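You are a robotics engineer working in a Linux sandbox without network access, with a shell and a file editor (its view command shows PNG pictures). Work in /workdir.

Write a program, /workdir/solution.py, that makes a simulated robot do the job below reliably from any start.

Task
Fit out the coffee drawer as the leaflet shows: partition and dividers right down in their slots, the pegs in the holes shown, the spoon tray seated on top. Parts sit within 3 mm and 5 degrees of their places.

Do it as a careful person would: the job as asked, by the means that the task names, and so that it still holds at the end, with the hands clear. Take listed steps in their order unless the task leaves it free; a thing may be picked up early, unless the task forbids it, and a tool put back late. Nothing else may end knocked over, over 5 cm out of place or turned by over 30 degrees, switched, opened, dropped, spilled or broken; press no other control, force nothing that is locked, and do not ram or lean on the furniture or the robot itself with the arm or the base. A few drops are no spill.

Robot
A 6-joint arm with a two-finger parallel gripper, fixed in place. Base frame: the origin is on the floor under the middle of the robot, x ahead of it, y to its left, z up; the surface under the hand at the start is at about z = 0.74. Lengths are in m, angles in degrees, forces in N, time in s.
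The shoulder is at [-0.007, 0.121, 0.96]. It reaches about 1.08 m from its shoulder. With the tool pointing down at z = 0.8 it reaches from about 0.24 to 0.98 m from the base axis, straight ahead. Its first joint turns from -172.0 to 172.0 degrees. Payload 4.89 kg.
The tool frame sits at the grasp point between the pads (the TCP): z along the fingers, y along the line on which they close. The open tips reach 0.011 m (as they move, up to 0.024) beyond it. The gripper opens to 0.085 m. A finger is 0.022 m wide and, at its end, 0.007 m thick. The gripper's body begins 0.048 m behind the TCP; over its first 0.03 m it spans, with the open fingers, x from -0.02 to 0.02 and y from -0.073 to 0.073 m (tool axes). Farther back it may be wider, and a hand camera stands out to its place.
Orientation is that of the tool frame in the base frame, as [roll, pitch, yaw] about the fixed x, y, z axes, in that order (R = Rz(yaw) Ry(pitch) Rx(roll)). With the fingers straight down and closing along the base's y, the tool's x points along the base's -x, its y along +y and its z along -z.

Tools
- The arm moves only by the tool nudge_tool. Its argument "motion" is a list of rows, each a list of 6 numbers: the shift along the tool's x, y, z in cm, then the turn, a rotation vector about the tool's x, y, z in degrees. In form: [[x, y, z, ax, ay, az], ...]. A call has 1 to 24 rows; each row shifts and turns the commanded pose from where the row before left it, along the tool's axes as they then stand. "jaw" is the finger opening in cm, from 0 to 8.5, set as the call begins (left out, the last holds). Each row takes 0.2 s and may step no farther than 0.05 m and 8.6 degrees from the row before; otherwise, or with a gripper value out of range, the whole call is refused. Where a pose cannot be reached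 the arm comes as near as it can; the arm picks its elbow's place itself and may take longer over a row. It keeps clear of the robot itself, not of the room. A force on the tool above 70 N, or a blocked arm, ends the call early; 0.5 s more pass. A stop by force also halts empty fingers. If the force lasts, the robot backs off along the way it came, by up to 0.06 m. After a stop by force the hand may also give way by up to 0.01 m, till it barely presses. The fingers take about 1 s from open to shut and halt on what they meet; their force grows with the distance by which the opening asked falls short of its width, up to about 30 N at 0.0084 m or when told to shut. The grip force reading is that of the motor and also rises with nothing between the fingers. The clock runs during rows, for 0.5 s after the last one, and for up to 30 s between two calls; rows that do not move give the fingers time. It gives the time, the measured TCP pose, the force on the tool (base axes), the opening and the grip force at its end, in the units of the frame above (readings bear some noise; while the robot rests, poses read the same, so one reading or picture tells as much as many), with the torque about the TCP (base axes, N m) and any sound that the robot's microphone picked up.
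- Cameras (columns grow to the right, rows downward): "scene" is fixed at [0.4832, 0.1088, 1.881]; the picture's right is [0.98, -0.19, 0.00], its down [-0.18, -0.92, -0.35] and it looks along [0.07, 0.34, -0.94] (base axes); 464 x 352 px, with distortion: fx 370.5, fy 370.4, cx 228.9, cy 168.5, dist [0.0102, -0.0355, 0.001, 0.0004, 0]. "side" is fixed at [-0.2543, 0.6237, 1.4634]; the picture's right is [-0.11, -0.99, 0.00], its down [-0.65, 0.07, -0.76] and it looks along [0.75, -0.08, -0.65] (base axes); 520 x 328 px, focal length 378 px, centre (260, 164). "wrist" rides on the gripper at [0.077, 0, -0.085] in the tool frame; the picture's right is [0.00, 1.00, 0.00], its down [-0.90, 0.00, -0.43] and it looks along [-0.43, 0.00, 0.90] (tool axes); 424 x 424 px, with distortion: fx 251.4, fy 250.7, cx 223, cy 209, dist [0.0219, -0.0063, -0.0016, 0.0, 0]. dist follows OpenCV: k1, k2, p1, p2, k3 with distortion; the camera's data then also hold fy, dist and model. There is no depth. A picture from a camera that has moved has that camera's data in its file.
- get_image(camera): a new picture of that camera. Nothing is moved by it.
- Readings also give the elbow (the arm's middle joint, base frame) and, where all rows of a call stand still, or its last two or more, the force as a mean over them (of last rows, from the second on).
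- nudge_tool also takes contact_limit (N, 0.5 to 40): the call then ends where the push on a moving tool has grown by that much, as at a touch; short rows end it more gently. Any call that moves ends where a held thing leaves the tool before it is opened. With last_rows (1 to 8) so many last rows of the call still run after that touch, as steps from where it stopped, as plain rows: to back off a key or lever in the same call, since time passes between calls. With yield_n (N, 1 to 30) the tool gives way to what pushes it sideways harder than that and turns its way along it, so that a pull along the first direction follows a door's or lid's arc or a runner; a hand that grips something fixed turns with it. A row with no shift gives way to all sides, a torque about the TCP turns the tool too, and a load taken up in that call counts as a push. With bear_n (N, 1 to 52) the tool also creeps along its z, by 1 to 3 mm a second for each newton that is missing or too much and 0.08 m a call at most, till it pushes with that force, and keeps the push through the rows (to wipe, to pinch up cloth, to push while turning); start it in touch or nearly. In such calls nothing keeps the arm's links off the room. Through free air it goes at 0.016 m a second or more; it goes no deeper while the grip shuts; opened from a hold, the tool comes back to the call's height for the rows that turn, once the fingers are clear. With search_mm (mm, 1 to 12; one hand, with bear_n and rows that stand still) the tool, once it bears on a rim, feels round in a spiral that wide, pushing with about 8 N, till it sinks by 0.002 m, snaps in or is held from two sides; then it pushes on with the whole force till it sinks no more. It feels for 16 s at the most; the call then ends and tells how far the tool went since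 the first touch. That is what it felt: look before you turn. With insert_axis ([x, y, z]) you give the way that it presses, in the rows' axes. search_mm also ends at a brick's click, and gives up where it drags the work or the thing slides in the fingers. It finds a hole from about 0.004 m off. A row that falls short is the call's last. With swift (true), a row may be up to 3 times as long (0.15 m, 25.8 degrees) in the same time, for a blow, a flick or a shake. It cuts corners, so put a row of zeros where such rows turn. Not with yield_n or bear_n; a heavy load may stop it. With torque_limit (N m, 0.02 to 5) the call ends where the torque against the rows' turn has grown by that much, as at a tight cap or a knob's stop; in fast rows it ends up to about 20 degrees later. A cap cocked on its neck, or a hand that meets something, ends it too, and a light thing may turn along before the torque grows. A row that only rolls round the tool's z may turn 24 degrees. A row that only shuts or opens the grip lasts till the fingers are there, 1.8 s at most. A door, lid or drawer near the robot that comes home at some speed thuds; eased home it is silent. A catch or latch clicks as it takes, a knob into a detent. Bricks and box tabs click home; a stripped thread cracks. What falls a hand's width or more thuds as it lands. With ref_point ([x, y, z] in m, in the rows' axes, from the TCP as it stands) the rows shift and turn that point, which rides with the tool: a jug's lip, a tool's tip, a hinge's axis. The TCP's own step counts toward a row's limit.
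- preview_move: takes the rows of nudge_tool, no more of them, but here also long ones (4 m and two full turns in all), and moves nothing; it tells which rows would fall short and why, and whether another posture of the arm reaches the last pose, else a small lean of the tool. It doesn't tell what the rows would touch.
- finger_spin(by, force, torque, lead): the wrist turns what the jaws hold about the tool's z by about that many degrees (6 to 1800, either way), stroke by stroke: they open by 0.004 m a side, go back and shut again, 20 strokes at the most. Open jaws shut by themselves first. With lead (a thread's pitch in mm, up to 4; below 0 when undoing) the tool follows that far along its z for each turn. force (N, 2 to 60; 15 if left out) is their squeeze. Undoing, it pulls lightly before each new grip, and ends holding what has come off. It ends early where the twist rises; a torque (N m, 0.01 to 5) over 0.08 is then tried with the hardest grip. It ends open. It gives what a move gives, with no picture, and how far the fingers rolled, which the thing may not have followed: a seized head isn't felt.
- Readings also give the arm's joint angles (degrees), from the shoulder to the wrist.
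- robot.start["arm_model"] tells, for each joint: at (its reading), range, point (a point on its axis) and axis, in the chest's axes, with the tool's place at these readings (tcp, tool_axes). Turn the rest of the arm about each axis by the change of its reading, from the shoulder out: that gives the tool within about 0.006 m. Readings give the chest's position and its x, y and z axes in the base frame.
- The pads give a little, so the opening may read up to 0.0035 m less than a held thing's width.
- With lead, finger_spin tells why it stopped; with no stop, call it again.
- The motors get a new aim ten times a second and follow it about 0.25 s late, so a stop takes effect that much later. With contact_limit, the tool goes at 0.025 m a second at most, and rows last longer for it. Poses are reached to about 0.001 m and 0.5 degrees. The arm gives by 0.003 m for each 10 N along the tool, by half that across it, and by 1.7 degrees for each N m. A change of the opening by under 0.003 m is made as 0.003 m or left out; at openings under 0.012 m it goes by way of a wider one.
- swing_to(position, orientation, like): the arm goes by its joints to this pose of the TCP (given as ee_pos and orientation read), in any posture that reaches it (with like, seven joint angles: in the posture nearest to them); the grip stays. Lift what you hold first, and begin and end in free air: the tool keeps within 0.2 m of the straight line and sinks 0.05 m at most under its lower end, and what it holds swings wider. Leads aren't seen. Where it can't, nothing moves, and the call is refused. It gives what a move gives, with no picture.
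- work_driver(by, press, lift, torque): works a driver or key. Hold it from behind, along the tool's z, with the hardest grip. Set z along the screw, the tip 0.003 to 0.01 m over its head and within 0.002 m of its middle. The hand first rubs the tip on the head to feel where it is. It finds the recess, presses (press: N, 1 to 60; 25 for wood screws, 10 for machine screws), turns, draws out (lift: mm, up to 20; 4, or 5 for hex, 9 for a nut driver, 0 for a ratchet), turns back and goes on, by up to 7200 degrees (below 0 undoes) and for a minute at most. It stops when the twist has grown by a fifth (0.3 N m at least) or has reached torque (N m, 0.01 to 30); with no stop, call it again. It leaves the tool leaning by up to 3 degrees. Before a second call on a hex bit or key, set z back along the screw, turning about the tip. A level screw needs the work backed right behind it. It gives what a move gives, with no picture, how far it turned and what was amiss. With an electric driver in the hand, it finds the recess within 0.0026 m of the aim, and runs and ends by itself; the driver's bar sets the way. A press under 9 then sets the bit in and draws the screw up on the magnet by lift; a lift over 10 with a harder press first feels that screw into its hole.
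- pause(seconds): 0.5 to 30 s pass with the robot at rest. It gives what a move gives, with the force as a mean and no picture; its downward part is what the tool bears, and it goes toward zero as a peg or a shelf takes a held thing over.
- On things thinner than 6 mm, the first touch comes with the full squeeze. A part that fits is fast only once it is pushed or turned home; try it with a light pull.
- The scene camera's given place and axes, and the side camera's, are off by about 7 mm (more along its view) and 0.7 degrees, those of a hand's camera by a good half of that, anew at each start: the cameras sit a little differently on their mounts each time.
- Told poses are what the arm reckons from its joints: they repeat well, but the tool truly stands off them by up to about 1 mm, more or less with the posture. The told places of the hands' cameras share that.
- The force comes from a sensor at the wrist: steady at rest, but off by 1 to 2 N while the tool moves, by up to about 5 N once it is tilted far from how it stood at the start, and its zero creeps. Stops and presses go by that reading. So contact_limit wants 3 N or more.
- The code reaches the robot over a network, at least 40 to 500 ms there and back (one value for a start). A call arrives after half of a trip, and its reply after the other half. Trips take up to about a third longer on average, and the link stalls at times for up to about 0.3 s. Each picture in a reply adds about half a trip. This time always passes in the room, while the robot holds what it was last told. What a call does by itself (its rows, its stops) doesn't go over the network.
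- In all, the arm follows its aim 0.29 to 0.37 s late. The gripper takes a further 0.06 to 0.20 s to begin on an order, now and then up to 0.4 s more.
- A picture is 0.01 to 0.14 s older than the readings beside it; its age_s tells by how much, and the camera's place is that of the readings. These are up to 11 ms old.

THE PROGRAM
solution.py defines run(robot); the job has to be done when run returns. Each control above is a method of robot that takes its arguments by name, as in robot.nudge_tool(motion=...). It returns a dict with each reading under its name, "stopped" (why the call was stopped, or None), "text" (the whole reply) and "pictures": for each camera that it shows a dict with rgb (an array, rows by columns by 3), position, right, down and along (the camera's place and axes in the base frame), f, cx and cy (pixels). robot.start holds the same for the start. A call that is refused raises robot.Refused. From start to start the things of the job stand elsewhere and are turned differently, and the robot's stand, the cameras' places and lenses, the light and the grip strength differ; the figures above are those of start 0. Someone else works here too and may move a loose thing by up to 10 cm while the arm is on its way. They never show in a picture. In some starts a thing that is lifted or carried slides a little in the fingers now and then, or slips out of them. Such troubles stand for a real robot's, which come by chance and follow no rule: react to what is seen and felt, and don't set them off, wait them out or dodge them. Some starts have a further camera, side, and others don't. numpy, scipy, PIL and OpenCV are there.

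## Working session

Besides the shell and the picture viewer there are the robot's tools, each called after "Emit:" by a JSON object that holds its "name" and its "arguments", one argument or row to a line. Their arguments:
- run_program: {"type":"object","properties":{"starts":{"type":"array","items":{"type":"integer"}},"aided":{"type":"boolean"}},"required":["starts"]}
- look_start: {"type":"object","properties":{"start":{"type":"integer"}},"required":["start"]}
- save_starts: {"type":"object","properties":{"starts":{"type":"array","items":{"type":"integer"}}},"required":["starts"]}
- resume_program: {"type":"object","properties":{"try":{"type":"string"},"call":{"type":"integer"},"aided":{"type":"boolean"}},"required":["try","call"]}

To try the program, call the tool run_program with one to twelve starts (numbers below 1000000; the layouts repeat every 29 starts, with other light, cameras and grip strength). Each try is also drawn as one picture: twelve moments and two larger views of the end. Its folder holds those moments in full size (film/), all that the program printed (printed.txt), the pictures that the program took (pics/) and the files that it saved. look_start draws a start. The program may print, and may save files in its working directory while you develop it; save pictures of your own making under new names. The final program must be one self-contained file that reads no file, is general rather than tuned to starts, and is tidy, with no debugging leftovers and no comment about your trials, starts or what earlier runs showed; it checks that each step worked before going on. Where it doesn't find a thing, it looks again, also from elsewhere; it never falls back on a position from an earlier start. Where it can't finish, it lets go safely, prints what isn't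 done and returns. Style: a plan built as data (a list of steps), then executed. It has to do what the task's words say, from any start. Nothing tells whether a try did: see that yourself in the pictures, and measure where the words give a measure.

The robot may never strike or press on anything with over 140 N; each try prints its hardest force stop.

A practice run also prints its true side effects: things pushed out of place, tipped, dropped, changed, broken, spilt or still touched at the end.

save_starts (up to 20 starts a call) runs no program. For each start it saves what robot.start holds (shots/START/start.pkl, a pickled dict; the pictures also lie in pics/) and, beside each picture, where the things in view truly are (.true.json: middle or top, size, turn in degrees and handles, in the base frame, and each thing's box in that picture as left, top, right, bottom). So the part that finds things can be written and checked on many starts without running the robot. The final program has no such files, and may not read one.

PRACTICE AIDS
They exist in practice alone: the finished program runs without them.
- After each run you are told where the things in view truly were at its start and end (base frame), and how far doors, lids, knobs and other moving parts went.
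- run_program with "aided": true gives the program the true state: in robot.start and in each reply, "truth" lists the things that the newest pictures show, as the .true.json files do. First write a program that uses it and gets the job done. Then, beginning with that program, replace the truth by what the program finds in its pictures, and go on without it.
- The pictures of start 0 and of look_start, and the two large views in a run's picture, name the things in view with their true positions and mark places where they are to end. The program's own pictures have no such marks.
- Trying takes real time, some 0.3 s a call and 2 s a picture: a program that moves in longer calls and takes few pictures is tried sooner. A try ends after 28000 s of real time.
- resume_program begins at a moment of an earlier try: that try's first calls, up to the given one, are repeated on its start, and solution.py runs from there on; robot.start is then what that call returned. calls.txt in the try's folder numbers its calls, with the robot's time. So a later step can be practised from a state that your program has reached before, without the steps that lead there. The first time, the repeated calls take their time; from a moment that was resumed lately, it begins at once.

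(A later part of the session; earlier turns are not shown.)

```bash
cd /workdir && cat src/45_stray.py src/55_grasp.py
```

```text
# ------------------------------------------------------------------- finding what has fallen

DIRECTIONS, FAR = 12, 2.0

# The rounds of a hunt: how many poses are kept, the blur of the edges, and the range of step sizes.
HUNT = ((80, 3, (0.012, 0.004)), (40, 1.5, (0.006, 0.002)), (12, 0.5, (0.003, 0.0006)))


def edge_maps(image):
    """For each direction of an edge, how clearly one shows at each pixel, from 0 to 1."""
    dx, dy = (cv2.Sobel(image, -1, *order, scale=1 / 8) for order in ((1, 0), (0, 1)))
    maps = []
    for angle in np.arange(DIRECTIONS) * np.pi / DIRECTIONS:
        cos, sin = float(np.cos(angle)), float(np.sin(angle))
        stroke = cv2.line(np.zeros((7, 7), np.float32), *np.rint(3 + 3 * np.outer((1, -1), (cos, sin))).astype(int), 1)
        across, along = (norm(cv2.filter2D(slope, -1, stroke / stroke.sum()), axis=2)
                         for slope in (cos * dy - sin * dx, cos * dx + sin * dy))
        strength = np.maximum(across - 1.5 * along - 0.008, 0)
        maps.append(strength / (cv2.dilate(strength, np.ones((3, 3), np.uint8)) + 0.03))
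    return np.array(maps)


def log_image(rgb):
    return np.log(np.maximum(cv2.GaussianBlur(rgb, (0, 0), 0.7), 0) + 15)


class Clues:
    """What one view tells of where a fallen part may lie: its area, its edges and what stands in front."""

    def __init__(self, view, boxes):
        self.view, self.area, self.edges = view, None, None
        ahead = view.eye + view.rays(view.pixels[::2, ::2])
        depth = np.min([box.entry(view.eye, ahead) for box in boxes], axis=0, initial=FAR)
        self.depth = cv2.resize(depth, view.free.shape[::-1], interpolation=cv2.INTER_NEAREST) * view.free
        self.depth[[0, -1]] = self.depth[:, [0, -1]] = 0

    def use_edges(self, layers):
        self.edges = {blur: np.array([cv2.GaussianBlur(layer, (0, 0), blur) * np.sqrt(1 + blur) for layer in layers])
                      for _, blur, _ in HUNT}

    def by_colour(self, kind, known):
        """Goes by the part's colour, where no known thing accounts for it."""
        if kind.colour == "red":
            self.area = red_marks(self.view, known)["red"]
        else:
            self.area = np.minimum(self.view.marks["wood"], np.where(self.depth < FAR, 0.3, 1))
        if kind is PEG:
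            too_wide = cv2.morphologyEx(np.uint8(self.area > 0), cv2.MORPH_OPEN, np.ones((27, 27), np.uint8))
            self.area[too_wide > 0] = 0
        if kind in RACK_ORDER:
            self.use_edges(edge_maps(log_image(self.view.rgb)))
        return self

    def by_change(self, earlier, gone):
        """Goes by what differs from an earlier view of the same place, which showed the parts that have gone."""
        view = self.view
        spots = earlier.project(view.eye + view.rays(view.pixels) * 0.42).astype(np.float32)
        before = cv2.remap(earlier.rgb, spots, None, cv2.INTER_CUBIC, borderMode=cv2.BORDER_REPLICATE)
        change = log_image(view.rgb) - log_image(before)
        change -= np.median(change, (0, 1))
        amount, warm = norm(cv2.GaussianBlur(change, (0, 0), 1), axis=2), view.marks["warm"]
        self.area = np.minimum(soft(amount, 0.12, 0.08), warm + 1)
        for part in gone:
            vacated = view.cover(moved(part.pose, part.outline), 3)
            self.area[vacated] = np.minimum(warm[vacated], 0.3)
        self.use_edges(np.minimum(edge_maps(log_image(view.rgb)), 1.5 * edge_maps(change)))
        return self

    def locate(self, points):
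        """Rows and columns of points, and whether they are in sight."""
        pixels = np.clip(np.rint(self.view.project(points)), 0, np.subtract(self.area.shape[::-1], 1)).astype(int)
        rows, columns = pixels[..., 1], pixels[..., 0]
        return rows, columns, (points - self.view.eye) @ self.view.pose[:3, 2] < self.depth[rows, columns] + 0.002

    def area_votes(self, points):
        rows, columns, seen = self.locate(points)
        return self.area[rows, columns] * seen, seen

    def edge_votes(self, kind, lines, poses, blur):
        """How clearly these lines on a box show at each of its poses."""
        points = all_moved(poses, lines.reshape(-1, 3)).reshape(len(poses), *lines.shape)
        rows, columns, seen = self.locate(points)
        run = np.diff(self.view.project(points[:, :, (0, -1)]), axis=2)
        direction = np.rint(np.arctan2(run[..., 1], run[..., 0]) / np.pi * DIRECTIONS).astype(int) % DIRECTIONS
        eyes = np.einsum("ni,nij->nj", self.view.eye - poses[:, :3, 3], poses[:, :3, :3])
        faces = np.trunc(lines.mean(1) / kind.half * 1.001)
        seen &= (eyes[:, None] * faces > kind.half).any(2)[..., None]
        return (self.edges[blur][direction, rows, columns] - 0.25) * seen, seen


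def all_moved(poses, points):
    return points @ poses[:, :3, :3].transpose(0, 2, 1) + poses[:, None, :3, 3]


def mean_vote(votes):
    """The mean of what the views say of each pose; where few of them see it, it counts for less."""
    total, count = (sum(vote[k].reshape(len(vote[k]), -1).sum(1) for vote in votes) for k in (0, 1))
    return total / (count + 0.5 * votes[0][1][0].size)


def body_points(kind):
    if kind is PEG:
        heights = np.linspace(-0.0275, 0.0275, 6)
        return np.vstack([moved(turn(z=30 * k), ring(0.0095, z, 6)) for k, z in enumerate(heights)])
    xs, ys, zs = (np.linspace(-half, half, count) for half, count in zip(kind.half - 0.002, (8, 3, 3)))
    return lattice(xs, ys, zs[::2]) if kind is TRAY else lattice(xs, 0, zs)


def solid_points(kind):
    """The body's points, and more of them near its ends so that it cannot be taken to pierce a wall."""
    body = body_points(kind)
    ends = body[abs(body[:, 0]) > kind.half[0] - 0.003]
    return body if kind is PEG else np.vstack([body, ends * (0.94, 1, 1), ends * (0.88, 1, 1)])


def pale_points(kind):
    """Points on a peg's pin or under a tray's feet."""
    if kind is PEG:
        return np.vstack([ring(0.002, -PEG_BODY / 2 - depth, 4) for depth in (0.005, 0.008)])
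    return lattice((-0.088, -0.076, -0.064, 0.064, 0.076, 0.088), (-0.021, 0, 0.021), -kind.half[2] - 0.005)


def rim_lines(kind):
    """Points along a plate's edges: two lines to each long one, one to each short one."""
    (x, y, z), shares = kind.half, np.linspace(0.08, 0.92, 4)
    return np.array([lattice(side * x * shares, face * y, edge * z) for side, face, edge in product((-1, 1), repeat=3)]
                    + [lattice(end * x, face * y, z * (2 * shares - 1)) for end, face in product((-1, 1), repeat=2)])


def notch_lines(kind):
    _, y, z = kind.half
    return np.array([lattice(notch + side, face * y, kind.notched_side * z * np.linspace(0.2, 0.9, 4))
                     for notch, side, face in product(kind.notches, (-0.0032, 0.0032), (-1, 1))])


def climb(merit, poses, spreads, rng, tries=30):
    """Improves each pose by random changes of shrinking size; gives the poses, best first, and their merits."""
    for spread in spreads:
        changes = rng.normal(size=(len(poses), tries, 6)) * (rng.random((len(poses), tries, 6)) < 0.5) * spread
        changes[:, 0] = 0
        steps = np.tile(np.eye(4), (len(poses) * tries, 1, 1))
        steps[:, :3, :3] = Rotation.from_rotvec(changes.reshape(-1, 6)[:, 3:]).as_matrix()
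        steps[:, :3, 3] = changes.reshape(-1, 6)[:, :3]
        trials = poses.repeat(tries, 0) @ steps
        merits = merit(trials).reshape(len(poses), tries)
        poses = trials[np.arange(len(poses)) * tries + merits.argmax(1)]
    order = np.argsort(-merits.max(1))
    return poses[order], merits.max(1)[order]


class Hunt:
    """A search in all six freedoms for a part that may lie anyhow."""

    def __init__(self, kind, clues, boxes):
        self.kind, self.clues, self.boxes = kind, clues, boxes
        self.body, self.solid = body_points(kind), solid_points(kind)
        self.rng = np.random.default_rng(0)

    def sunk(self, points):
        """How deep points lie in the table or in known things."""
        depth, flat = TABLE_Z - points[..., 2], points.reshape(-1, 3)
        low, high = flat.min(0), flat.max(0)
        for box in self.boxes:
            if (box.corners.max(0) > low).all() and (box.corners.min(0) < high).all():
                depth = np.maximum(depth, (box.half - abs(moved(inv(box.pose), points))).min(-1))
        return np.maximum(depth, 0)

    def shown(self, poses, eye):
        """How large the part looks from a point, next to its largest face."""
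        rays = np.einsum("ni,nij->nj", eye - poses[:, :3, 3], poses[:, :3, :3])
        faces = abs(rays) / norm(rays, axis=1, keepdims=True) * self.kind.half.min() / self.kind.half
        return norm(faces[:, :2], axis=1) + 0.8 * faces[:, 2] if self.kind is PEG else faces.sum(1)

    def edge_merit(self, lines, poses, blur=0.5):
        return mean_vote([clue.edge_votes(self.kind, lines, poses, blur) for clue in self.clues])

    def merit(self, poses, blur=0.5):
        """About 1 where the views show all of the part."""
        votes = [clue.area_votes(all_moved(poses, self.body)) for clue in self.clues]
        if self.kind in RACK_ORDER:
            merit = mean_vote(votes) / 2 + self.edge_merit(rim_lines(self.kind), poses, blur)
        else:
            merit = np.mean([np.minimum(vote, 1.5 * vote).mean(1) * self.shown(poses, clue.view.eye)
                             for clue, (vote, _) in zip(self.clues, votes)], axis=0)
        return merit - 80 * self.sunk(all_moved(poses, self.solid)).mean(1)

    def seeds(self, frame, area, count=8000):
        """Random poses, mostly nearly level, about the points that the views vote for."""
        spots = moved(frame, lattice(*(np.arange(*span, 0.006) for span in (*area, (TABLE_Z + 0.003, 0.89)))))
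        votes = mean_vote([clue.area_votes(spots[:, None]) for clue in self.clues])
        likely = np.argsort(-votes)[:6000]
        likely = likely[self.sunk(spots[likely]) == 0]
        weights = np.exp(8 * votes[likely])
        angles = self.rng.uniform(-180, 180, (count, 3))
        angles[:, 1] *= self.rng.choice((0.05, 0.15, 0.5), count)
        poses = np.tile(np.eye(4), (count, 1, 1))
        poses[:, :3, :3] = Rotation.from_euler("xyz", angles, degrees=True).as_matrix()
        poses[:, :3, 3] = spots[self.rng.choice(likely, count, p=weights / weights.sum())]
        return poses @ turn(y=90) if self.kind is PEG else poses

    def run(self, poses):
        """Narrows these poses down to the best, turned the right way round: that pose and its merit."""
        spread = np.r_[np.ones(3), 1 / np.sqrt(np.sum(self.kind.half ** 2) - self.kind.half ** 2)]
        for count, blur, sizes in HUNT:
            merit = partial(self.merit, blur=blur)
            poses = poses[np.argsort(-merit(poses))[:count]]
            poses, merits = climb(merit, poses, np.outer(np.geomspace(*sizes, 10), spread), self.rng)
        return max((poses[0], poses[0] @ turn(x=180)), key=self.signs), merits[0]

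    def signs(self, pose):
        """How well the notches, the pin or the feet show where they would be."""
        if self.kind in RACK_ORDER:
            notches = self.edge_merit(notch_lines(self.kind), pose[None])[0] if self.kind.notches else 0
            return notches + 0.02 * pose[2, 2]
        points, votes = moved(pose, pale_points(self.kind)), []
        for clue in self.clues:
            rows, columns, seen = clue.locate(points)
            seen &= self.kind.box.at(pose).entry(clue.view.eye, points) > 1
            votes.append(((clue.view.marks["pale"][rows, columns] * seen)[None], seen[None]))
        return mean_vote(votes)[0]


def settled(kind, pose):
    """The part at this pose, made exactly level if it rests as such parts are laid out or, a plate, on its face."""
    flat = [shift(z=z + kind.half[1]) @ turn(x=90) for z in (TABLE_Z, FLOOR_Z)]
    outline = Part(kind, pose).outline
    for stance in {PEG: (PEG_LYING, PEG_ON_PIN, PEG_IN_BLOCK), TRAY: (TRAY_ON_FEET,)}.get(kind, flat):
        spin = max(kind.turns, key=lambda spin: (pose @ spin @ inv(stance))[2, 2])
        level = level_pose(*pose[:2, 3], 0, yaw_of(pose @ spin @ inv(stance))) @ stance
        if norm(moved(level, outline) - moved(pose @ spin, outline), axis=1).max() < 0.0065:
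            return Part(kind, level, astray=kind in RACK_ORDER)
    return Part(kind, pose, astray=True)


# ------------------------------------------------------------------------------ choosing grips

LIFT, LEAST_GAP, LEAN = 0.03, 0.002, 11

Grip = namedtuple("Grip", "tool width opening cost")
Transfer = namedtuple("Transfer", "part grip turn place score")


def corner_drop(tilt):
    """How far the lower corner of a leaning finger tip lies below the tip's middle."""
    return 0.011 * abs(np.sin(np.radians(tilt)))


def grip_at(tip, tilt, width, play, cost):
    """A grip in a part's frame, with the middle of the finger tips at this point."""
    return Grip(hand_pose(tip, 0, tilt) @ shift(z=-tip_reach(width)), width, min(width + play, OPEN), cost)


def peg_grips():
    """Grips across a peg, from its head, its side or its pin's end."""
    width, top = 2 * PEG_RADIUS, PEG_BODY / 2
    for tilt, depth, play in product((0, 20, 25, *range(30, 181, 10)), (0.029, 0.020, 0.042), (0.022, 0.009)):
        deep, shallow = 0.013 * np.sin(np.radians(tilt)), 0.009 - corner_drop(90 - tilt)
        cost = tilt / 10 + abs(depth - 0.029) * 100 + 2 * (play < 0.02)
        for sign in (1, -1)[:1 + (tilt % 180 > 0)]:
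            yield grip_at((sign * deep, 0, top - depth), sign * tilt, width, play, cost)
            if 40 <= tilt <= 140:
                yield grip_at((sign * shallow, 0, top - depth), sign * tilt, width, play, cost + 0.5)


def spare_peg_grips():
    """Shallow grips across a peg, and grips from head to pin."""
    for tilt, along, past, sign in product(range(50, 131, 10), (0, -0.018, 0.018), (0.0055, 0.003), (1, -1)):
        tip = (sign * (past - corner_drop(90 - tilt)), 0, along)
        yield grip_at(tip, sign * tilt, 2 * PEG_RADIUS, 0.009, 15 + 100 * abs(along) - 500 * past)
    for aside, past in product((0, -0.004, 0.004, -0.008, 0.008), (0.0085, 0.006, 0.003)):
        grip = grip_at((aside, 0, -past), 0, PEG_BODY + PIN_LENGTH, 0.012, 18 + 200 * abs(aside) - 400 * past)
        yield grip._replace(tool=shift(z=-PIN_LENGTH / 2) @ turn(x=90) @ grip.tool)


@cache
def fitting_grips(kind):
    """The ways to hold a part so that it can be fitted."""
    (length, _, top), width = kind.half, kind.size[1]
    if kind is PEG:
        return list(peg_grips())
    if kind in RACK_ORDER:
        return [grip_at((0.088 - length, 0, top - depth), 0, width, 0.014, -100 * depth) for depth in (0.026, 0.020)]
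    return [grip_at((along, 0, top - 0.016 + corner_drop(tilt)), tilt, width, 0.016,
                    abs(tilt) / 10 + abs(along + 0.016) * 50)
            for tilt, along in product((0, 15, -15, 25, -25, 35, -35), (-0.016, -0.045, -0.075, 0.04, 0.075))]


@cache
def all_grips(kind):
    """The ways to hold a part at all.  A flat one is taken from any side, across its faces or its edges."""
    if kind is PEG:
        return fitting_grips(kind) + list(spare_peg_grips())
    grips, boxes = [], Part(kind, np.eye(4)).boxes
    tilts, shares = range(-90, 91, 10), np.linspace(-1, 1, 9)
    for roll in (0, 90, 180, 270):
        length, width, height = abs(turn(x=roll)[:3, :3] @ kind.size).round(5)
        depths = (0.024, 0.014) if height > 0.03 else height + np.array([0.007, -0.001, -0.0025])
        for tilt, share, (rank, depth), play in product(tilts, shares, enumerate(depths), (0.022, 0.010)):
            tip = (share * (length / 2 - 0.018), 0, height / 2 - depth + corner_drop(tilt))
            cost = abs(tilt) / 30 + abs(share) * (2 if depth > 0.01 else 8) + 2 * rank + 2 * (play < 0.02)
            grip = grip_at(tip, tilt, width, play, cost)
            grip = grip._replace(tool=turn(x=roll) @ grip.tool)
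            spheres = hand_spheres(width)
            if all((box.distance(moved(grip.tool, spheres[:, :3])) > spheres[:, 3] - 0.0005).all() for box in boxes):
                grips.append(grip)
    return grips


def approach(tools):
    """Where the hand waits before it closes in on a part: back along its fingers and a little higher."""
    poses, across, along = np.array(tools), tools[..., :3, 1], tools[..., :3, 2]
    poses[..., :3, 3] += 0.012 * (UP - across * across[..., 2:]) - 0.035 * along
    return poses


def hand_merits(cell, part, poses, grips):
    """For each pose of a part and each grip of one width and opening, how well the hand can come and go."""
    tools = (poses[:, None] @ np.array([grip.tool for grip in grips])).reshape(-1, 4, 4)
    gaps = np.where((tools[:, 2, 2] < -0.2) & (abs(tools[:, 2, 1]) < (0.4 if part.kind is PEG else 0.8)), 0.01, 0)
    for other in cell.shunned:
        gaps[norm((tools - other)[:, :3] * (0.04, 0.04, 0.04, 1), axis=(1, 2)) < 0.025] = 0
    _, width, opening, _ = grips[0]
    for gap, hands in ((opening, tools), (width, tools), (opening, approach(tools)), (width, shift(z=LIFT) @ tools)):
        good = gaps > LEAST_GAP
        gaps[good] = np.minimum(gaps[good], cell.clearance(hands[good], gap, [part], 0.01))
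    headings = np.degrees(np.arctan2(-tools[:, 1, 0], -tools[:, 0, 0])) - cell.bearing(tools[:, :3, 3].T)
    flatness = np.maximum(tools[:, 2, 2] + 0.6, 0)
    merits = 400 * gaps - 6 * abs(tools[:, 2, 1]) - 10 * flatness - abs(wrapped(headings)) / 300
    return np.where(gaps > LEAST_GAP, merits, -np.inf).reshape(len(poses), -1)


def plan_transfer(cell, part, places, grips=fitting_grips, start=None):
    """The best way to take a part, from where it is or from start, and set it down at one of these poses, or None."""
    groups, transfers = {}, []
    for grip in grips(part.kind):
        groups.setdefault((grip.width, grip.opening), []).append(grip)
    for group in groups.values():
        picks = hand_merits(cell, part, (part.pose if start is None else start) @ part.kind.turns, group)
        usable = np.isfinite(picks.max(0))
        if usable.any() and len(places):
            group, picks = [grip for grip, good in zip(group, usable) if good], picks[:, usable]
            puts = hand_merits(cell, part, places, group)
            scores = picks.max(0) + puts.max(0) - [grip.cost for grip in group]
            k = scores.argmax()
            spin, place = part.kind.turns[picks[:, k].argmax()], places[puts[:, k].argmax()]
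            transfers.append(Transfer(part, group[k], spin, place, scores[k]))
    return max((each for each in transfers if np.isfinite(each.score)), key=lambda each: each.score, default=None)


def plan_drag(cell, part):
    """Where the shut fingers can press on a part and which way to draw it for more room round it, or None."""
    points, box = moved(part.pose, body_points(part.kind)), part.kind.box.at(part.pose)
    walls = [wall for wall in cell.boxes(part) if wall.corners[:, 2].max() > points[:, 2].min() + 0.003]

    def room(offset):
        gaps = np.min([wall.distance(points + offset) for wall in walls], axis=0)
        return np.log(np.clip(gaps, -0.004, 0.03) + 0.005).mean()

    spots = moved(part.pose, lattice(*(np.outer(box.half, (0, -0.4, 0.4, -0.8, 0.8)) * (box.half[:, None] > 0.02))))
    tops = [spot + 0.2 * UP * (1 - box.entry(spot + 0.2 * UP, spot)) for spot in np.unique(spots, axis=0)]
    tops.sort(key=lambda top: norm((top - part.pose[:3, 3])[:2]))
    tools = np.array([hand_pose(top + corner_drop(tilt) * UP, heading, tilt) @ shift(z=-tip_reach(0))
                      for top in tops for tilt in (0, 20, 40) for heading in range(0, 360, 30)])
    for other in cell.shunned:
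        tools = tools[norm((tools - other)[:, :3, 3], axis=1) > 0.01]
    offsets = np.vstack([ring(length, 0, 12) for length in (0.02, 0.04)])
    for offset in sorted(offsets, key=lambda offset: -room(offset) - room(offset / 2)):
        gaps = np.min([cell.clearance(shift(*way) @ tools, 0, [part], 0.005)
                       for way in (0.03 * UP, 0 * offset, offset / 2, offset)], axis=0)
        if gaps.max(initial=0) > LEAST_GAP:
            return tools[(gaps > LEAST_GAP).argmax()], offset
    return None


def stances_on_table(kind):
    """How a part can rest on the table; from the first of these ways it can be fitted."""
    if kind is PEG:
        return [PEG_LYING, shift(z=TABLE_Z + PEG_BODY / 2) @ turn(x=180)]
    parts = [Part(kind, turn(x=roll)) for roll in (0, 90, 180, 270)]
    return [shift(z=TABLE_Z - min(box.corners[:, 2].min() for box in part.boxes)) @ part.pose for part in parts]


def stances_on_panel(kind):
    """How a flat part can stand on its end, leaning on the drawer's front, in the drawer's frame."""
    foot = -0.139 - (PANEL_Z - TABLE_Z) * np.tan(np.radians(LEAN))
    upright = shift(y=-kind.half.min(), z=kind.half[0]) @ turn(z=90 * (kind is TRAY))
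    return [shift(x, foot, TABLE_Z) @ turn(x=-LEAN) @ upright @ turn(z=spin) @ turn(y=end)
            for x, spin, end in product((-0.25, -0.22, 0.04, 0.07), (0, 180), (90, -90)) if kind is not PEG]
```

```bash
cd /workdir && cat src/60_survey.py
```

```text
# ------------------------------------------------------------------------ keeping track of things

# Viewpoints in the drawer's frame: x, y, heading, tilt, distance.
HOLE_VIEWS = ((0, 0, 180, 0, 0.21), (0, 0, 135, 25, 0.22), (0, 0, 90, 0, 0.30), (0, 0, 90, 22, 0.23),
              (0, 0, 45, 25, 0.22), (0, 0, 0, 0, 0.21), (0, 0, 0, -15, 0.28))
RACK_VIEWS = ((-0.47, -0.03, 90, 0, 0.40), (-0.47, 0.0, 150, 10, 0.38))
LOOSE_VIEWS = ((0.25, -0.12, 90, 0, 0.37), (0.27, -0.08, 20, 15, 0.36), (0.27, 0.10, 20, 15, 0.36),
               (0.29, 0.10, 90, 5, 0.37), (0.22, 0.18, 100, 25, 0.35))
WAY_VIEWS = ((-0.25, -0.06, 165, 15, 0.40), (-0.20, -0.06, 90, -8, 0.42), (-0.30, -0.08, 90, 25, 0.42))
SEARCH_SPOTS = ((0.3, -0.15), (0.3, 0.15), (0, 0), (0, -0.27), (-0.25, 0), (-0.3, -0.27), (-0.5, 0))
RACK_AREA, LOOSE_AREA = ((-0.62, -0.36), (-0.25, 0.22)), ((0.11, 0.50), (-0.34, 0.36))
WAY_AREA, SEARCH_AREA = ((-0.66, 0.08), (-0.38, 0.25)), ((-0.17, 0.17), (-0.17, 0.17))
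LEAST_MERIT = 0.3


class Bench:
    """Finds the drawer, the things round it and the parts, and finds parts again that have moved."""

    def __init__(self, cell):
        self.cell, self.drawer, self.rack, self.fitted = cell, None, None, {}
        self.earlier_views, self.earlier_plates, self.doubted = [], [], []

    def loose(self, *kinds):
        return [part for part in self.cell.parts if part.kind in kinds and part not in self.fitted.values()]

    def others(self, part):
        return [other for other in self.cell.parts if other is not part]

    def screens(self, *ignored):
        """What may stand between the camera and a part."""
        parts = [part for part in self.cell.parts if part.kind.colour != "red" and part not in ignored]
        boxes = placed(WALL_BOXES, self.drawer) + self.cell.fixtures["leaflet"]
        return boxes + [box for part in parts for box in part.boxes]

    def sweep(self, spots, z=TABLE_Z):
        views = [self.cell.look_at(moved(self.drawer, (x, y, z)), yaw_of(self.drawer) + heading, tilt, distance)
                 for x, y, heading, tilt, distance in spots]
        return self.usable(views)

    def usable(self, views):
        """The views that could be taken, without what the hand holds."""
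        views, held = [view for view in views if view], self.cell.held
        if not views:
            raise Trouble("there is no room to look")
        for view in views if held else ():
            view.free[view.cover(moved(view.tool @ held.pose, held.outline), 4)] = 0
        return views

    def survey(self):
        """Until the leaflet is found, all the room behind the drawer counts as taken."""
        cell = self.cell
        self.drawer = self.sight_drawer()
        cell.fixtures["leaflet"] = [Box.spanning((-0.40, 0.17), (0.13, 0.5), (TABLE_Z, 1.1)).at(self.drawer)]
        self.measure_drawer()
        self.locate_leaflet()
        self.locate_rack(self.sweep(RACK_VIEWS))
        self.locate_loose(self.sweep(LOOSE_VIEWS))
        del cell.fixtures["unseen"]

    def sight_drawer(self):
        """A first idea of the drawer's frame, from the fixed camera or else from the hand's."""
        cell, base = self.cell, self.cell.kinematics.base
        scene = View(cell.robot.start["pictures"]["scene"])
        drawer = find_drawer(scene, base, 20)
        aim = cell.bearing(scene.on_plane(scene.centre[None], TABLE_Z)[0])
        for offset in (-40, 40):
            if drawer is None:
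                cell.go(cell.hub(aim + offset))
                drawer = find_drawer(View(cell.robot.get_image(camera="scene")["pictures"]["scene"]), base, 16)
        for offset in (0, 15, -15, 30, -30, 45):
            if drawer is None:
                cell.go(shift(z=0.08) @ cell.hub(aim + offset) @ shift(x=-0.12) @ turn(y=-10))
                drawer = find_drawer(cell.look(), base, 16)
        if drawer is None:
            raise GiveUp("the drawer is not to be seen")
        return drawer

    def measure_drawer(self):
        """Finds the drawer's frame exactly, and with it how the hand camera sits."""
        for _ in range(3):
            views = self.sweep(HOLE_VIEWS, BOARD_Z)
            frames = [find_drawer(view, self.cell.kinematics.base, 22) for view in views]
            frames = [frame for frame in frames if frame is not None]
            if not frames:
                continue
            self.drawer = min(frames, key=lambda frame: sum(apart(frame, other)[0] for other in frames))
            mount, drawer, misfit = calibrate(views, self.drawer)
            note("cal", len(frames), pp(mount), pp(drawer), misfit)
            if len(frames) > 1 and len(views) > 4 and misfit < 0.6:
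                self.cell.correction = mount
                return self.set_drawer(level_pose(*drawer[:2, 3], 0, yaw_of(drawer)))
        raise GiveUp("the drawer's holes are not to be seen")

    def locate_leaflet(self):
        for heading in (90, 70, 110):
            leaflet = find_leaflet(self.sweep([(-0.1, 0.25, heading, 48, 0.45)], 0.95), self.drawer)
            if leaflet is not None:
                self.cell.fixtures["leaflet"] = placed(LEAFLET_BOXES, leaflet)
                return

    def locate_rack(self, views):
        """Finds the rack and the plates that are left in it."""
        cell = self.cell
        cell.tint = views[0].tint
        slots = [slot for slot in range(len(RACK_ORDER)) if PLAN[slot].label not in self.fitted]
        yaws = np.arange(0, 360, 2)
        if self.rack is not None:
            yaws = yaw_of(inv(self.drawer) @ self.rack) + np.arange(-60, 61, 2)
        rack, score = search(views, rack_patches(slots), self.drawer, *RACK_AREA, yaws)
        note("rack", pp(inv(self.drawer) @ rack), score)
        if score < 0.4:
            raise Trouble("the rack is not to be seen")
        self.rack = rack
        cell.fixtures.update(rack=[RACK_BASE.at(rack)], rails=placed(RACK_RAILS, rack))
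        for plate in self.loose(*RACK_ORDER):
            cell.parts.remove(plate)
        cell.parts += filter(None, (find_racked(views, rack, slot) for slot in slots))

    def track_drawer(self, views):
        """Follows the drawer if it has moved."""
        boxes = self.screens() + [box for part in self.fitted.values() for box in part.boxes]
        fit = fit_pose(views, self.drawer, HOLE_OUTLINES, (0.003, 0.003, 0, 0, 0, 1), (4, 2, 2), boxes)
        note("track", pp(inv(self.drawer) @ fit.pose), fit.support, fit.count)
        if fit.support < 0.6 or np.dot(apart(self.drawer, fit.pose), (1, 0.002)) > 0.0018:
            self.relocate_drawer()

    def relocate_drawer(self):
        views = self.sweep(HOLE_VIEWS[::2], BOARD_Z)
        starts = [self.drawer] + [find_drawer(view, self.cell.kinematics.base, 16) for view in views]
        fit = max((fit_pose(views, start, HOLE_OUTLINES, (0.003, 0.003, 0, 0, 0, 1), (6, 3, 2, 2),
                            placed(WALL_BOXES, start)) for start in starts if start is not None),
                  key=lambda fit: fit.merit)
        note("RELOCATE", pp(inv(self.drawer) @ fit.pose), fit.support, fit.count)
        if fit.support > 0.5 and fit.count > 150:
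            self.set_drawer(fit.pose)

    def set_drawer(self, drawer):
        for part in self.fitted.values():
            part.pose = drawer @ inv(self.drawer) @ part.pose
        self.drawer, self.cell.fixtures["drawer"] = drawer, placed(DRAWER_BOXES, drawer)

    def still_there(self, view, part):
        """Where a view shows a part that was known before; None if it has gone."""
        fit = refine([view], part, self.others(part), self.screens(part))
        note("seen", part.kind.name, pp(inv(part.pose) @ fit.pose), fit.support, fit.count)
        return fit.pose if fit.support > 0.55 and fit.count >= 40 else None

    def doubt(self, part):
        """Forgets a part that was not seen from above; the second time at one place, looks from all round."""
        again = any(norm(part.pose[:3, 3] - point) < 0.01 for point in self.doubted)
        self.doubted.append(part.pose[:3, 3].copy())
        if again:
            self.follow(part)
        else:
            self.cell.parts.remove(part)

    def missing(self, kind):
        return sum(step.kind is kind for step in PLAN) - sum(part.kind is kind for part in self.cell.parts)

    def locate_loose(self, views):
        """Finds the block, the tray and the pegs as they are laid out."""
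        parts, where = self.cell.parts, (views, self.drawer, LOOSE_AREA)
        parts += filter(None, [find_block(*where, self.screens())])
        parts += filter(None, [find_tray(*where, parts, self.screens())])
        parts += find_pegs(*where, parts, self.screens(), self.missing(PEG))
        note("\n".join(f"loose {part.kind.name} {pp(inv(self.drawer) @ part.pose)}" for part in self.loose(BLOCK, TRAY, PEG)))

    # --- finding parts again

    def photograph_way(self):
        """Takes pictures of where a plate will be carried, from which to tell where it lies if it falls."""
        x, y, _ = moved(inv(self.drawer), self.rack[:3, 3])
        self.cell.arm.set_gap(OPEN)
        over_rack = (x + 0.04, 0.7 * y, 90, -8, 0.42), (x + 0.02, 0.7 * y, 20, 15, 0.40)
        self.earlier_views = self.sweep(WAY_VIEWS + over_rack)
        self.earlier_plates = self.loose(*RACK_ORDER)

    def look_round(self, point):
        bearing = self.cell.bearing(point)
        self.cell.arm.set_gap(OPEN)
        views = [self.cell.look_at(np.r_[point[:2], max(point[2], BOARD_Z)], bearing + heading, tilt, 0.33)
                 for heading, tilt in ((-80, 14), (0, -12), (0, 25), (80, 14))]
        return self.usable(views)

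    def hunt_in(self, views, kind):
        boxes = self.cell.boxes("rails")
        for view in views:
            ahead = view.eye + view.rays(view.pixels)
            view.free[np.isfinite(self.cell.fixtures["leaflet"][0].entry(view.eye, ahead))] = 0
        return Hunt(kind, [Clues(view, boxes).by_colour(kind, self.cell.parts) for view in views], boxes)

    def follow(self, part):
        """Looks from all round at a part whose pose is only roughly known; forgets it if it is not there."""
        parts, kind = self.cell.parts, part.kind
        views = self.look_round(part.pose[:3, 3])
        parts.remove(part)
        pose, merit = self.hunt_in(views, kind).run(np.tile(part.pose, (20, 1, 1)))
        if kind not in RACK_ORDER:
            fit = refine(views, Part(kind, pose), parts, self.screens(), (0.003, 0.003, 0.003, 5, 5, 5), (4, 3, 2, 2))
            pose, merit = fit.pose, merit * (fit.support > 0.4)
        note("FOUND" if merit > LEAST_MERIT else "NOT FOUND", kind.name, pp(inv(self.drawer) @ pose), merit, pp(pose))
        if merit > LEAST_MERIT:
            parts.append(settled(kind, pose))
            parts[-1].astray |= self.over_drawer(pose[:3, 3])
        return merit > LEAST_MERIT

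    def confirm(self, kind, pose, merit):
        """Tells whether a close look bears out a pose that a wide hunt has given."""
        note("HUNT", kind.name, pp(inv(self.drawer) @ pose), merit)
        if merit < 0.6 * LEAST_MERIT:
            return False
        self.cell.parts.append(Part(kind, pose))
        return self.follow(self.cell.parts[-1])

    def over_drawer(self, point):
        return FLOOR_BOX.at(self.drawer).distance(np.r_[point[:2], FLOOR_Z]) < 0.005

    def find_again(self, kind, near):
        """Looks for the missing parts of a kind round a point first, then all over the table."""
        if kind in RACK_ORDER:
            self.find_plates()
        for spot in [near, *moved(self.drawer, np.insert(SEARCH_SPOTS, 2, TABLE_Z, 1))]:
            if self.missing(kind):
                self.search_round(spot, [kind] if kind in RACK_ORDER else [TRAY, PEG])
        if self.missing(kind):
            raise Trouble(f"a {kind.name} is not to be found")

    def find_plates(self):
        """Looks for the missing plates in the rack, then wherever the pictures have changed."""
        self.locate_rack(self.look_round(self.rack[:3, 3]))
        kinds = [kind for kind in dict.fromkeys(RACK_ORDER) for _ in range(self.missing(kind))]
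        if not kinds:
            return
        gone = [plate for plate in self.earlier_plates
                if all(apart(plate.pose, other.pose)[0] > 0.004 for other in self.loose(plate.kind))]
        pairs = [(self.cell.look_from([earlier.tool]), earlier) for earlier in self.earlier_views]
        for kind in kinds if pairs else ():
            boxes = self.cell.boxes("rails")
            hunt = Hunt(kind, [Clues(view, boxes).by_change(earlier, gone) for view, earlier in pairs if view], boxes)
            self.confirm(kind, *hunt.run(hunt.seeds(self.drawer, WAY_AREA)))

    def search_round(self, spot, kinds):
        """Looks by their colour for missing parts of these kinds round a spot."""
        views, where = self.look_round(np.r_[spot[:2], BOARD_Z]), (shift(*spot[:2]), SEARCH_AREA)
        self.check_loose(views)
        if PEG in kinds and not self.loose(BLOCK):
            self.cell.parts += filter(None, [find_block(views, *where, self.screens())])
        for kind in kinds:
            while self.missing(kind):
                hunt = self.hunt_in(views, kind)
                if not self.confirm(kind, *hunt.run(hunt.seeds(*where))):
                    break

    def check_loose(self, views):
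        """Forgets the things on the table that these views show to have gone."""
        for part in self.loose(BLOCK, TRAY, PEG):
            fit = refine(views, part, self.others(part), self.screens(part))
            if fit.count > 60 and fit.support > 0.5:
                part.pose = fit.pose
            elif sum(view.sees(part.pose[None, :3, 3], self.screens(part))[0] for view in views) > 1:
                self.cell.parts.remove(part)
```

```bash
cd /workdir && cat src/65_hand.py src/70_job.py
```

```text
# ------------------------------------------------------------------ taking, holding and leaving


class Hand:
    """Takes parts, watches how they sit in the fingers, and lets them go."""

    def __init__(self, bench):
        self.bench, self.cell, self.arm = bench, bench.cell, bench.cell.arm
        self.grip = self.origin = None
        self.last_seen = self.arm.pose[:3, 3]

    def take(self, transfer):
        cell, arm, part, grip = self.cell, self.arm, transfer.part, transfer.grip
        note("take", part.kind.name, pp(grip.tool), grip.opening, transfer.score)
        self.last_seen = part.pose[:3, 3].copy()
        arm.set_gap(grip.opening)
        tool = self.close_in(part, transfer.turn @ grip.tool)
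        if not cell.feel(tool, 6, 0.005) and not cell.feel(tool, 4, 0.005) and apart(tool, arm.pose)[0] > 0.002:
            self.give_up(tool, f"the hand met something on its way to the {part.kind.name}")
        arm.set_gap(0)
        cell.parts.remove(part)
        if abs(arm.gap - grip.width) > 0.004:
            self.give_up(tool, f"the fingers missed the {part.kind.name}", grip.opening)
        self.grip, self.origin, cell.held = grip, part.pose @ transfer.turn, Part(part.kind, inv(grip.tool))
        self.slide_to(inv(arm.pose) @ self.origin)
        if part.astray and not cell.feel(shift(z=LIFT) @ arm.aim, 20):
            cell.feel(tool, 6)
            cell.held = None
            self.give_up(tool, f"the {part.kind.name} is stuck", grip.opening)
        self.lift_clear()

    def give_up(self, tool, why, opening=None):
        """Leaves a grip that has not worked, so as not to try it again."""
        if opening:
            self.arm.set_gap(opening)
        self.cell.shunned.append(tool)
        self.cell.glide(approach(tool))
        raise Trouble(why)

    def lift_clear(self):
        """Raises the hand straight up until what it holds is out of any slot."""
        poses = np.array([shift(z=rise) @ self.tool_for(self.origin) for rise in np.arange(LIFT, 0.11, 0.01)])
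        self.cell.glide(poses[(self.cell.clearance(poses) > LEAST_GAP).argmax()])

    def close_in(self, part, hold):
        """Comes near a part, looking at it first from clear above and then from close by."""
        cell = self.cell
        near, spheres = approach(part.pose @ hold), cell.spheres()
        if part.astray:
            cell.go(near)
            return part.pose @ hold
        rise = RIM_Z - (moved(near, spheres[:, :3])[:, 2] - spheres[:, 3]).min()
        for height in [rise, 0] if rise > 0.012 and cell.clearance(shift(z=rise) @ near)[0] > 0 else [0]:
            cell.go(shift(z=height) @ approach(part.pose @ hold))
            pose = self.bench.still_there(cell.look(), part)
            if pose is None:
                self.bench.doubt(part)
                raise Trouble(f"the {part.kind.name} is not where it was")
            part.pose = pose
            if cell.clearance(pose @ hold, ignored=[part])[0] < 0:
                raise Trouble(f"the {part.kind.name} has moved out of reach")
        return part.pose @ hold

    def slide_to(self, pose):
        """Takes the held part to sit as near this pose in the tool's frame as the pads allow."""
        held = self.cell.held
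        change = pose @ inv(held.pose)
        held.pose = shift(change[0, 3], 0, change[2, 3]) @ turn(y=turn_of(change)[1]) @ held.pose

    def check_hold(self):
        """Looks how the part sits in the fingers.  Of a plate the camera tells only how far along it is held."""
        cell, held, view = self.cell, self.cell.held, self.cell.look()
        avoid = {view: red_cover(view, cell.parts, 1)} if held.kind.colour == "red" else None
        down = view.tool[:3, :3].T @ -UP
        freedom, starts, least = (0.003, 0.002, 0, 0, 0, 1), [held.pose], 0.002
        if held.kind not in RACK_ORDER:
            freedom, least = (0.005, 0.002, 0.006, 0, 5, 1), 0.003
            starts += [shift(*0.007 * down) @ turn(y=angle) @ held.pose for angle in (-8, 0, 8)]
        fits = [fit_pose([view], start, silhouette(held.kind), freedom, (10, 5, 2, 2), carried=True, avoid=avoid)
                for start in starts]
        fit = max(fits, key=lambda fit: fit.merit + 5 * (fit is fits[0]))
        slide = inv(held.pose) @ fit.pose
        note("inhand", pp(slide), fit.support, fit.count)
        if fit.support > 0.6 and (np.hypot(*slide[(0, 2), 3]) > least or abs(turn_of(slide)[1]) > 4):
            self.slide_to(fit.pose)
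            note("SLID")

    def tool_for(self, pose):
        """The tool pose that brings the held part to this pose."""
        return pose @ inv(self.cell.held.pose)

    @property
    def part_pose(self):
        return self.arm.pose @ self.cell.held.pose

    def let_go(self):
        cell, arm = self.cell, self.arm
        part = Part(cell.held.kind, self.part_pose)
        arm.set_gap(self.grip.opening)
        cell.held, self.last_seen = None, part.pose[:3, 3].copy()
        cell.parts.append(part)
        cell.glide(approach(arm.aim))
        return part

    def set_down(self, place):
        """Lowers the held part until it bears, leaves it there and looks how it has come to rest."""
        kind = self.cell.held.kind
        self.cell.go(shift(z=LIFT + 0.02) @ self.tool_for(place))
        self.cell.touch(shift(z=-0.012) @ self.tool_for(place), 4 if kind is PEG else 6)
        part = self.let_go()
        if kind is BLOCK:
            part.pose = place
        else:
            self.bench.follow(part)

    def drag(self, part, tool, offset):
        """Presses the shut fingers on a part, draws it aside and looks where it has got to."""
        cell, arm = self.cell, self.arm
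        note("DRAG", part.kind.name, pp(inv(self.bench.drawer) @ tool), offset)
        cell.shunned.append(tool)
        self.last_seen = part.pose[:3, 3].copy()
        arm.set_gap(0)
        cell.go(shift(z=LIFT) @ tool)
        if cell.touch(shift(z=-0.01) @ tool, 4):
            arm.follow(between(arm.aim, shift(*offset) @ arm.aim, 0.003), bear_n=8)
            arm.aim = arm.pose
        cell.glide(shift(z=LIFT) @ arm.aim)
        part.pose = shift(*offset / 2) @ part.pose
        self.bench.follow(part)

    def note_loss(self):
        """Forgets a part that has left the fingers; tells whether one has."""
        cell, arm = self.cell, self.arm
        arm.rest()
        lost = cell.held is not None and abs(arm.gap - self.grip.width) > 0.004
        if lost:
            note("LOST", cell.held.kind.name, pp(inv(self.bench.drawer) @ self.part_pose))
            self.last_seen, cell.held = self.part_pose[:3, 3], None
        return lost


# -------------------------------------------------------------------------------------- fitting

GIVE, HOME = 0.0003, 0.003

# The heights above its seat from which a part is felt in, and those at which side loads are eased.
FUNNEL = (0.082, 0.071, 0.069, 0.067, 0.065, 0.062, 0.054, 0.030)
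STAGES = {PARTITION: FUNNEL, LONG: FUNNEL, CROSS: (0.084, 0.058, 0.043, 0.028, 0.018), PEG: (0.020,), TRAY: (0.026,)}


class Fitter:
    """Feels the held part into its place."""

    def __init__(self, hand):
        self.hand, self.cell, self.arm = hand, hand.cell, hand.arm

    def insert(self, place):
        """Tells whether the part went to this place in the drawer; if not, it is left held above it."""
        hand, cell, kind = self.hand, self.cell, self.cell.held.kind
        for attempt in range(3):
            if attempt == 2:
                hand.bench.relocate_drawer()
            goal = hand.bench.drawer @ place
            if kind is PEG:
                self.sound(goal)
            else:
                if kind in RACK_ORDER:
                    self.level()
                cell.go(shift(z=STAGES[kind][0] + 0.022) @ hand.tool_for(goal))
                hand.check_hold()
            if self.feel_in(goal):
                return True
            cell.glide(shift(z=STAGES[kind][0] + 0.04 + (goal - hand.part_pose)[2, 3]) @ self.arm.aim)
        return False

    def level(self):
        """Presses the held plate on a flat top of the drawer, so that it sits square and at a known depth."""
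        hand, cell, kind = self.hand, self.cell, self.cell.held.kind
        top = level_pose(LANE_X, -0.127, PANEL_Z, 0) if kind is CROSS else level_pose(-0.2815, 0, RIM_Z, 90)
        rest = hand.bench.drawer @ top @ shift(z=kind.half[2])
        cell.go(shift(z=0.045) @ hand.tool_for(rest))
        if cell.feel(shift(z=-0.015) @ hand.tool_for(rest), 10):
            self.met_nothing()
        note("level", pp(inv(rest) @ hand.part_pose), self.arm.reading["wrist_force"])
        hand.slide_to(inv(self.arm.pose) @ rest @ shift(x=(inv(rest) @ hand.part_pose)[0, 3]))
        cell.glide(shift(z=LIFT) @ self.arm.aim)

    def sound(self, place):
        """Touches the board beside the hole with the held peg, to learn how far it stands out of the fingers."""
        hand, cell = self.hand, self.cell
        asides = lattice((-0.5, 0.5), (-0.5, 0.5), 0) @ hand.bench.drawer[:3, :3].T * HOLE_PITCH
        rests = np.array([shift(*aside + PIN_LENGTH * UP) @ place for aside in asides])
        rest = rests[cell.clearance(hand.tool_for(rests), self.arm.gap).argmax()]
        cell.go(shift(z=0.030) @ hand.tool_for(rest))
        if not cell.touch(shift(z=-0.012) @ hand.tool_for(rest), 4):
            self.met_nothing()
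        note("sound", (hand.part_pose - rest)[2, 3] * 1000)
        hand.slide_to(inv(self.arm.pose) @ shift(z=(rest - hand.part_pose)[2, 3]) @ hand.part_pose)
        cell.glide(shift(z=0.025) @ self.arm.aim)

    def met_nothing(self):
        self.hand.bench.relocate_drawer()
        raise Trouble("the drawer was not where it was expected")

    def feel_in(self, place):
        arm, kind = self.arm, self.cell.held.kind
        (hover, *stages), seat = STAGES[kind], self.hand.tool_for(place)
        self.cell.glide(shift(z=hover + 0.016) @ seat)
        arm.retrim()
        if not self.cell.feel(shift(z=hover) @ seat, 6):
            return False
        zero = arm.load
        if kind is CROSS:
            seat = self.butt_against_partition(place)
        for stage in stages:
            seat, arrived = self.ease_to(seat, stage, zero)
            if not arrived:
                self.hand.slide_to(inv(seat) @ place)
                return False
        self.cell.feel(shift(z=-0.008) @ seat, 12 if stages else 5)
        note("lowered", [0, 0], (arm.pose - seat)[2, 3] * 1000)
        if (arm.pose - seat)[2, 3] < HOME or stages:
            return (arm.pose - seat)[2, 3] < HOME
        arm.rest(2, bear_n=10, search_mm=7, insert_axis=[float(value) for value in -arm.aim[2, :3]])
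        note("SEARCH", pp(inv(seat) @ arm.pose), arm.reading["stopped"])
        if "left the tool" in str(arm.reading["stopped"]):
            raise Trouble(arm.reading["stopped"])
        return (arm.pose - seat)[2, 3] < HOME or (kind is TRAY and "it sank" in str(arm.reading["stopped"]))

    def butt_against_partition(self, place):
        """Dips the divider's end below the partition's top, touches the partition, and levels it there."""
        corner = shift(CROSS.half[0], 0, -CROSS.half[2])

        def dipped(gap, height, pitch=5):
            return self.hand.tool_for(place @ corner @ shift(-gap, 0, height) @ turn(y=pitch) @ inv(corner))

        self.cell.glide(dipped(0.005, 0.080))
        self.cell.feel(dipped(0.005, 0.064), 4)
        self.cell.feel(dipped(-0.005, 0.064), 3, 0.001)
        gap = -(inv(place @ corner) @ self.hand.part_pose @ corner)[0, 3] + 0.0001
        note("butt", gap * 1000)
        self.cell.feel(dipped(gap + 0.0003, 0.066, 0), 6)
        return self.hand.tool_for(place @ shift(x=-gap))

    def ease_to(self, seat, height, zero):
        """Lowers a plate to this height, giving way to side loads: the eased seat, and whether it got there."""
        for _ in range(4):
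            arrived = self.cell.feel(shift(z=height) @ seat, 6)
            load = self.arm.load - zero
            note("  stage", height, arrived, round((self.arm.pose - seat)[2, 3] * 1000, 1), (seat[:3, :3].T @ load[:3]).round(1), (seat[:3, :3].T @ load[3:]).round(2))
            side = load[:3] * (1, 1, 0)
            if norm(side) < 1.4 and abs(load[5]) < 0.1:
                break
            give = GIVE * side * (1 + 1 / max(norm(side), 1))
            seat = shift(*seat[:3, 3] + give) @ turn(z=3 * load[5]) @ shift(*-seat[:3, 3]) @ seat
        return seat, arrived and load[2] < 4


# ------------------------------------------------------------------------------------- the job

ATTEMPTS = 14


class Job:
    """Carries out the plan's steps, checking each."""

    def __init__(self, robot):
        self.cell = Cell(robot)
        self.arm, self.bench = self.cell.arm, Bench(self.cell)
        self.hand = Hand(self.bench)
        self.fitter = Fitter(self.hand)

    def carry_out(self, step):
        for _ in range(ATTEMPTS):
            try:
                if self.attempt(step):
                    return
            except Trouble as trouble:
                note("TROUBLE", step.label, trouble)
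                print(f"{step.label}: {trouble}")
                self.hand.note_loss()
        raise GiveUp(f"the {step.label} would not go in")

    def attempt(self, step):
        bench, hand, kind = self.bench, self.hand, step.kind
        if self.cell.held:
            note("PUT BACK")
            hand.set_down(hand.origin)
        if bench.missing(kind):
            if bench.over_drawer(hand.last_seen) and self.inspect(step):
                return True
            bench.find_again(kind, hand.last_seen)
        parts = bench.loose(kind)
        parts = [part for part in parts if part.astray] or parts[:1 if kind in RACK_ORDER else None]
        places = bench.drawer @ step.place @ kind.turns[:1 if kind in RACK_ORDER else None]
        transfer = self.best_transfer(parts, places, fitting_grips)
        if transfer is None:
            self.restage(parts, places)
            return False
        if kind in RACK_ORDER and not transfer.part.astray:
            bench.photograph_way()
        hand.take(transfer)
        if not self.fitter.insert(inv(bench.drawer) @ transfer.place):
            return False
        self.cell.parts.remove(hand.let_go())
        return self.inspect(step)

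    def best_transfer(self, parts, places, grips):
        """Of parts of one kind, the easiest to bring to one of the places; those standing go first."""
        transfers = []
        for part in sorted(parts, key=lambda part: -round(part.pose[2, 2])):
            if not transfers or part.pose[2, 2] > 0.5:
                transfers += filter(None, [plan_transfer(self.cell, part, places, grips)])
        return max(transfers, key=lambda transfer: transfer.score, default=None)

    # --- making a part easier to take

    def restage(self, parts, places):
        """Moves a part that no grip brings home to where one does, or a stage nearer to that."""
        note("restage")
        stages = self.stages(parts[0], places)
        for rests in stages:
            transfer = self.best_transfer(parts, rests, all_grips)
            if transfer:
                note("STAGE", pp(inv(self.bench.drawer) @ transfer.place))
                self.hand.take(transfer)
                return self.hand.set_down(transfer.place)
        if any(self.make_room(part, stages[0]) for part in parts):
            return
        for part in parts:
            drag = plan_drag(self.cell, part)
            if drag:
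                return self.hand.drag(part, *drag)
        raise GiveUp(f"no grip reaches the {parts[0].kind.name}")

    def stages(self, part, places):
        """Sets of free poses in front of the drawer.  From each, a grip leads to the one before or to the places."""
        bench, cell, kind = self.bench, self.cell, part.kind
        view, = bench.sweep([(0, -0.26, 90, 0, 0.42)])
        spheres, boxes = part_spheres(kind), cell.boxes(part)

        def free(pose):
            points = moved(pose, spheres[:, :3])
            below = np.c_[points[:, :2], np.full(len(points), TABLE_Z)]
            littered = (view.read(view.marks["warm"], view.project(below)) > 0) & view.sees(below, cell.boxes())
            return littered.mean() < 0.1 and all((box.distance(points) > spheres[:, 3]).all() for box in boxes)

        def on_table(*stances):
            poses = [spot @ turn(z=yaw) @ stance for spot in spots for yaw in range(0, 360, 30) for stance in stances]
            return [pose for pose in poses if all(free(shift(*aside) @ pose) for aside in ring(0.02, 0, 4))]

        spots = [bench.drawer @ shift(x, y) for x, y in product(np.arange(-0.3, 0.25, 0.1), (-0.23, -0.28))]
        spots = [spot for spot in spots if norm((spot[:3, 3] - cell.kinematics.base)[:2]) > 0.43]
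        spots = sorted(spots, key=lambda spot: norm(spot[:3, 3] - part.pose[:3, 3]))[:2 if kind is PEG else None]
        ready, *others = stances_on_table(kind)
        onward = [(plan_transfer(cell, part, places, start=pose), pose) for pose in on_table(ready)]
        best = max((transfer.score for transfer, _ in onward if transfer), default=0)
        ready = [pose @ kind.turns for transfer, pose in onward if transfer and transfer.score > best - 1.5]
        leaning = list(filter(free, (bench.drawer @ pose for pose in stances_on_panel(kind))))
        lying = [shift(z=0.008) @ pose for pose in on_table(*others)]
        return [np.reshape(poses, (-1, 4, 4)) for poses in (ready, leaning, lying)]

    def make_room(self, part, places):
        """Shifts the block a little if that frees a part."""
        for block in self.bench.loose(BLOCK):
            start = block.pose
            away = np.sign(moved(inv(start), part.pose[:3, 3])[1])
            for along, across in product((0, 0.02, -0.02), (0.015, 0.025)):
                block.pose = goal = start @ shift(along, -away * across)
                points = moved(goal, part_spheres(BLOCK)[:, :3])
                fits = all((box.distance(points) > 0.005).all() for box in self.cell.boxes(block, part))
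                frees = fits and plan_transfer(self.cell, part, places, all_grips)
                block.pose = start
                transfer = frees and plan_transfer(self.cell, block, goal @ BLOCK.turns)
                if transfer:
                    note("make room", along, across)
                    self.hand.take(transfer._replace(place=goal @ transfer.turn))
                    self.hand.set_down(goal @ transfer.turn)
                    return True
        return False

    # --- checking

    def inspect(self, step):
        """Looks from three sides whether the step's part sits in its place."""
        bench = self.bench
        x, y, z = moved(step.place, step.kind.half[2] * UP)
        views = bench.sweep([(x, y, heading, 22, 0.24) for heading in (175, 90, 5)], z)
        bench.track_drawer(views)
        part = Part(step.kind, bench.drawer @ step.place)
        fit = refine(views, part, bench.others(part), bench.screens(), (0.002, 0.002, 0.004, 1, 1, 1), (4, 2, 2))
        error = inv(part.pose) @ fit.pose
        note("verify", step.label, pp(error), fit.support, fit.count)
        if fit.support < 0.5 or norm(error[:2, 3]) > 0.005 or error[2, 3] > 0.003:
            note("NOT SEATED")
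            return False
        self.cell.parts.append(part)
        bench.fitted[step.label] = part
        return True

    def withdraw(self):
        """Leaves what the hand holds where it was taken, or else on what is below, and goes clear."""
        cell, hand = self.cell, self.hand
        hand.note_loss()
        if cell.held:
            with suppress(Trouble):
                hand.set_down(hand.origin)
        if cell.held:
            with suppress(Trouble):
                cell.touch(shift(z=-0.3) @ self.arm.aim, 6)
                hand.let_go()
        with suppress(Trouble):
            cell.go(cell.hub(cell.bearing(self.arm.pose[:3, 3])))


def run(robot):
    job = Job(robot)
    try:
        job.bench.survey()
        for step in PLAN:
            job.carry_out(step)
    except (Trouble, GiveUp, robot.Refused) as trouble:
        print("Stopped:", trouble)
        note("Stopped:", trouble)
    finally:
        job.withdraw()
    left = [step.label for step in PLAN if step.label not in job.bench.fitted]
    print("Not done: " + ", ".join(left) if left else "The drawer is fitted out.")
```

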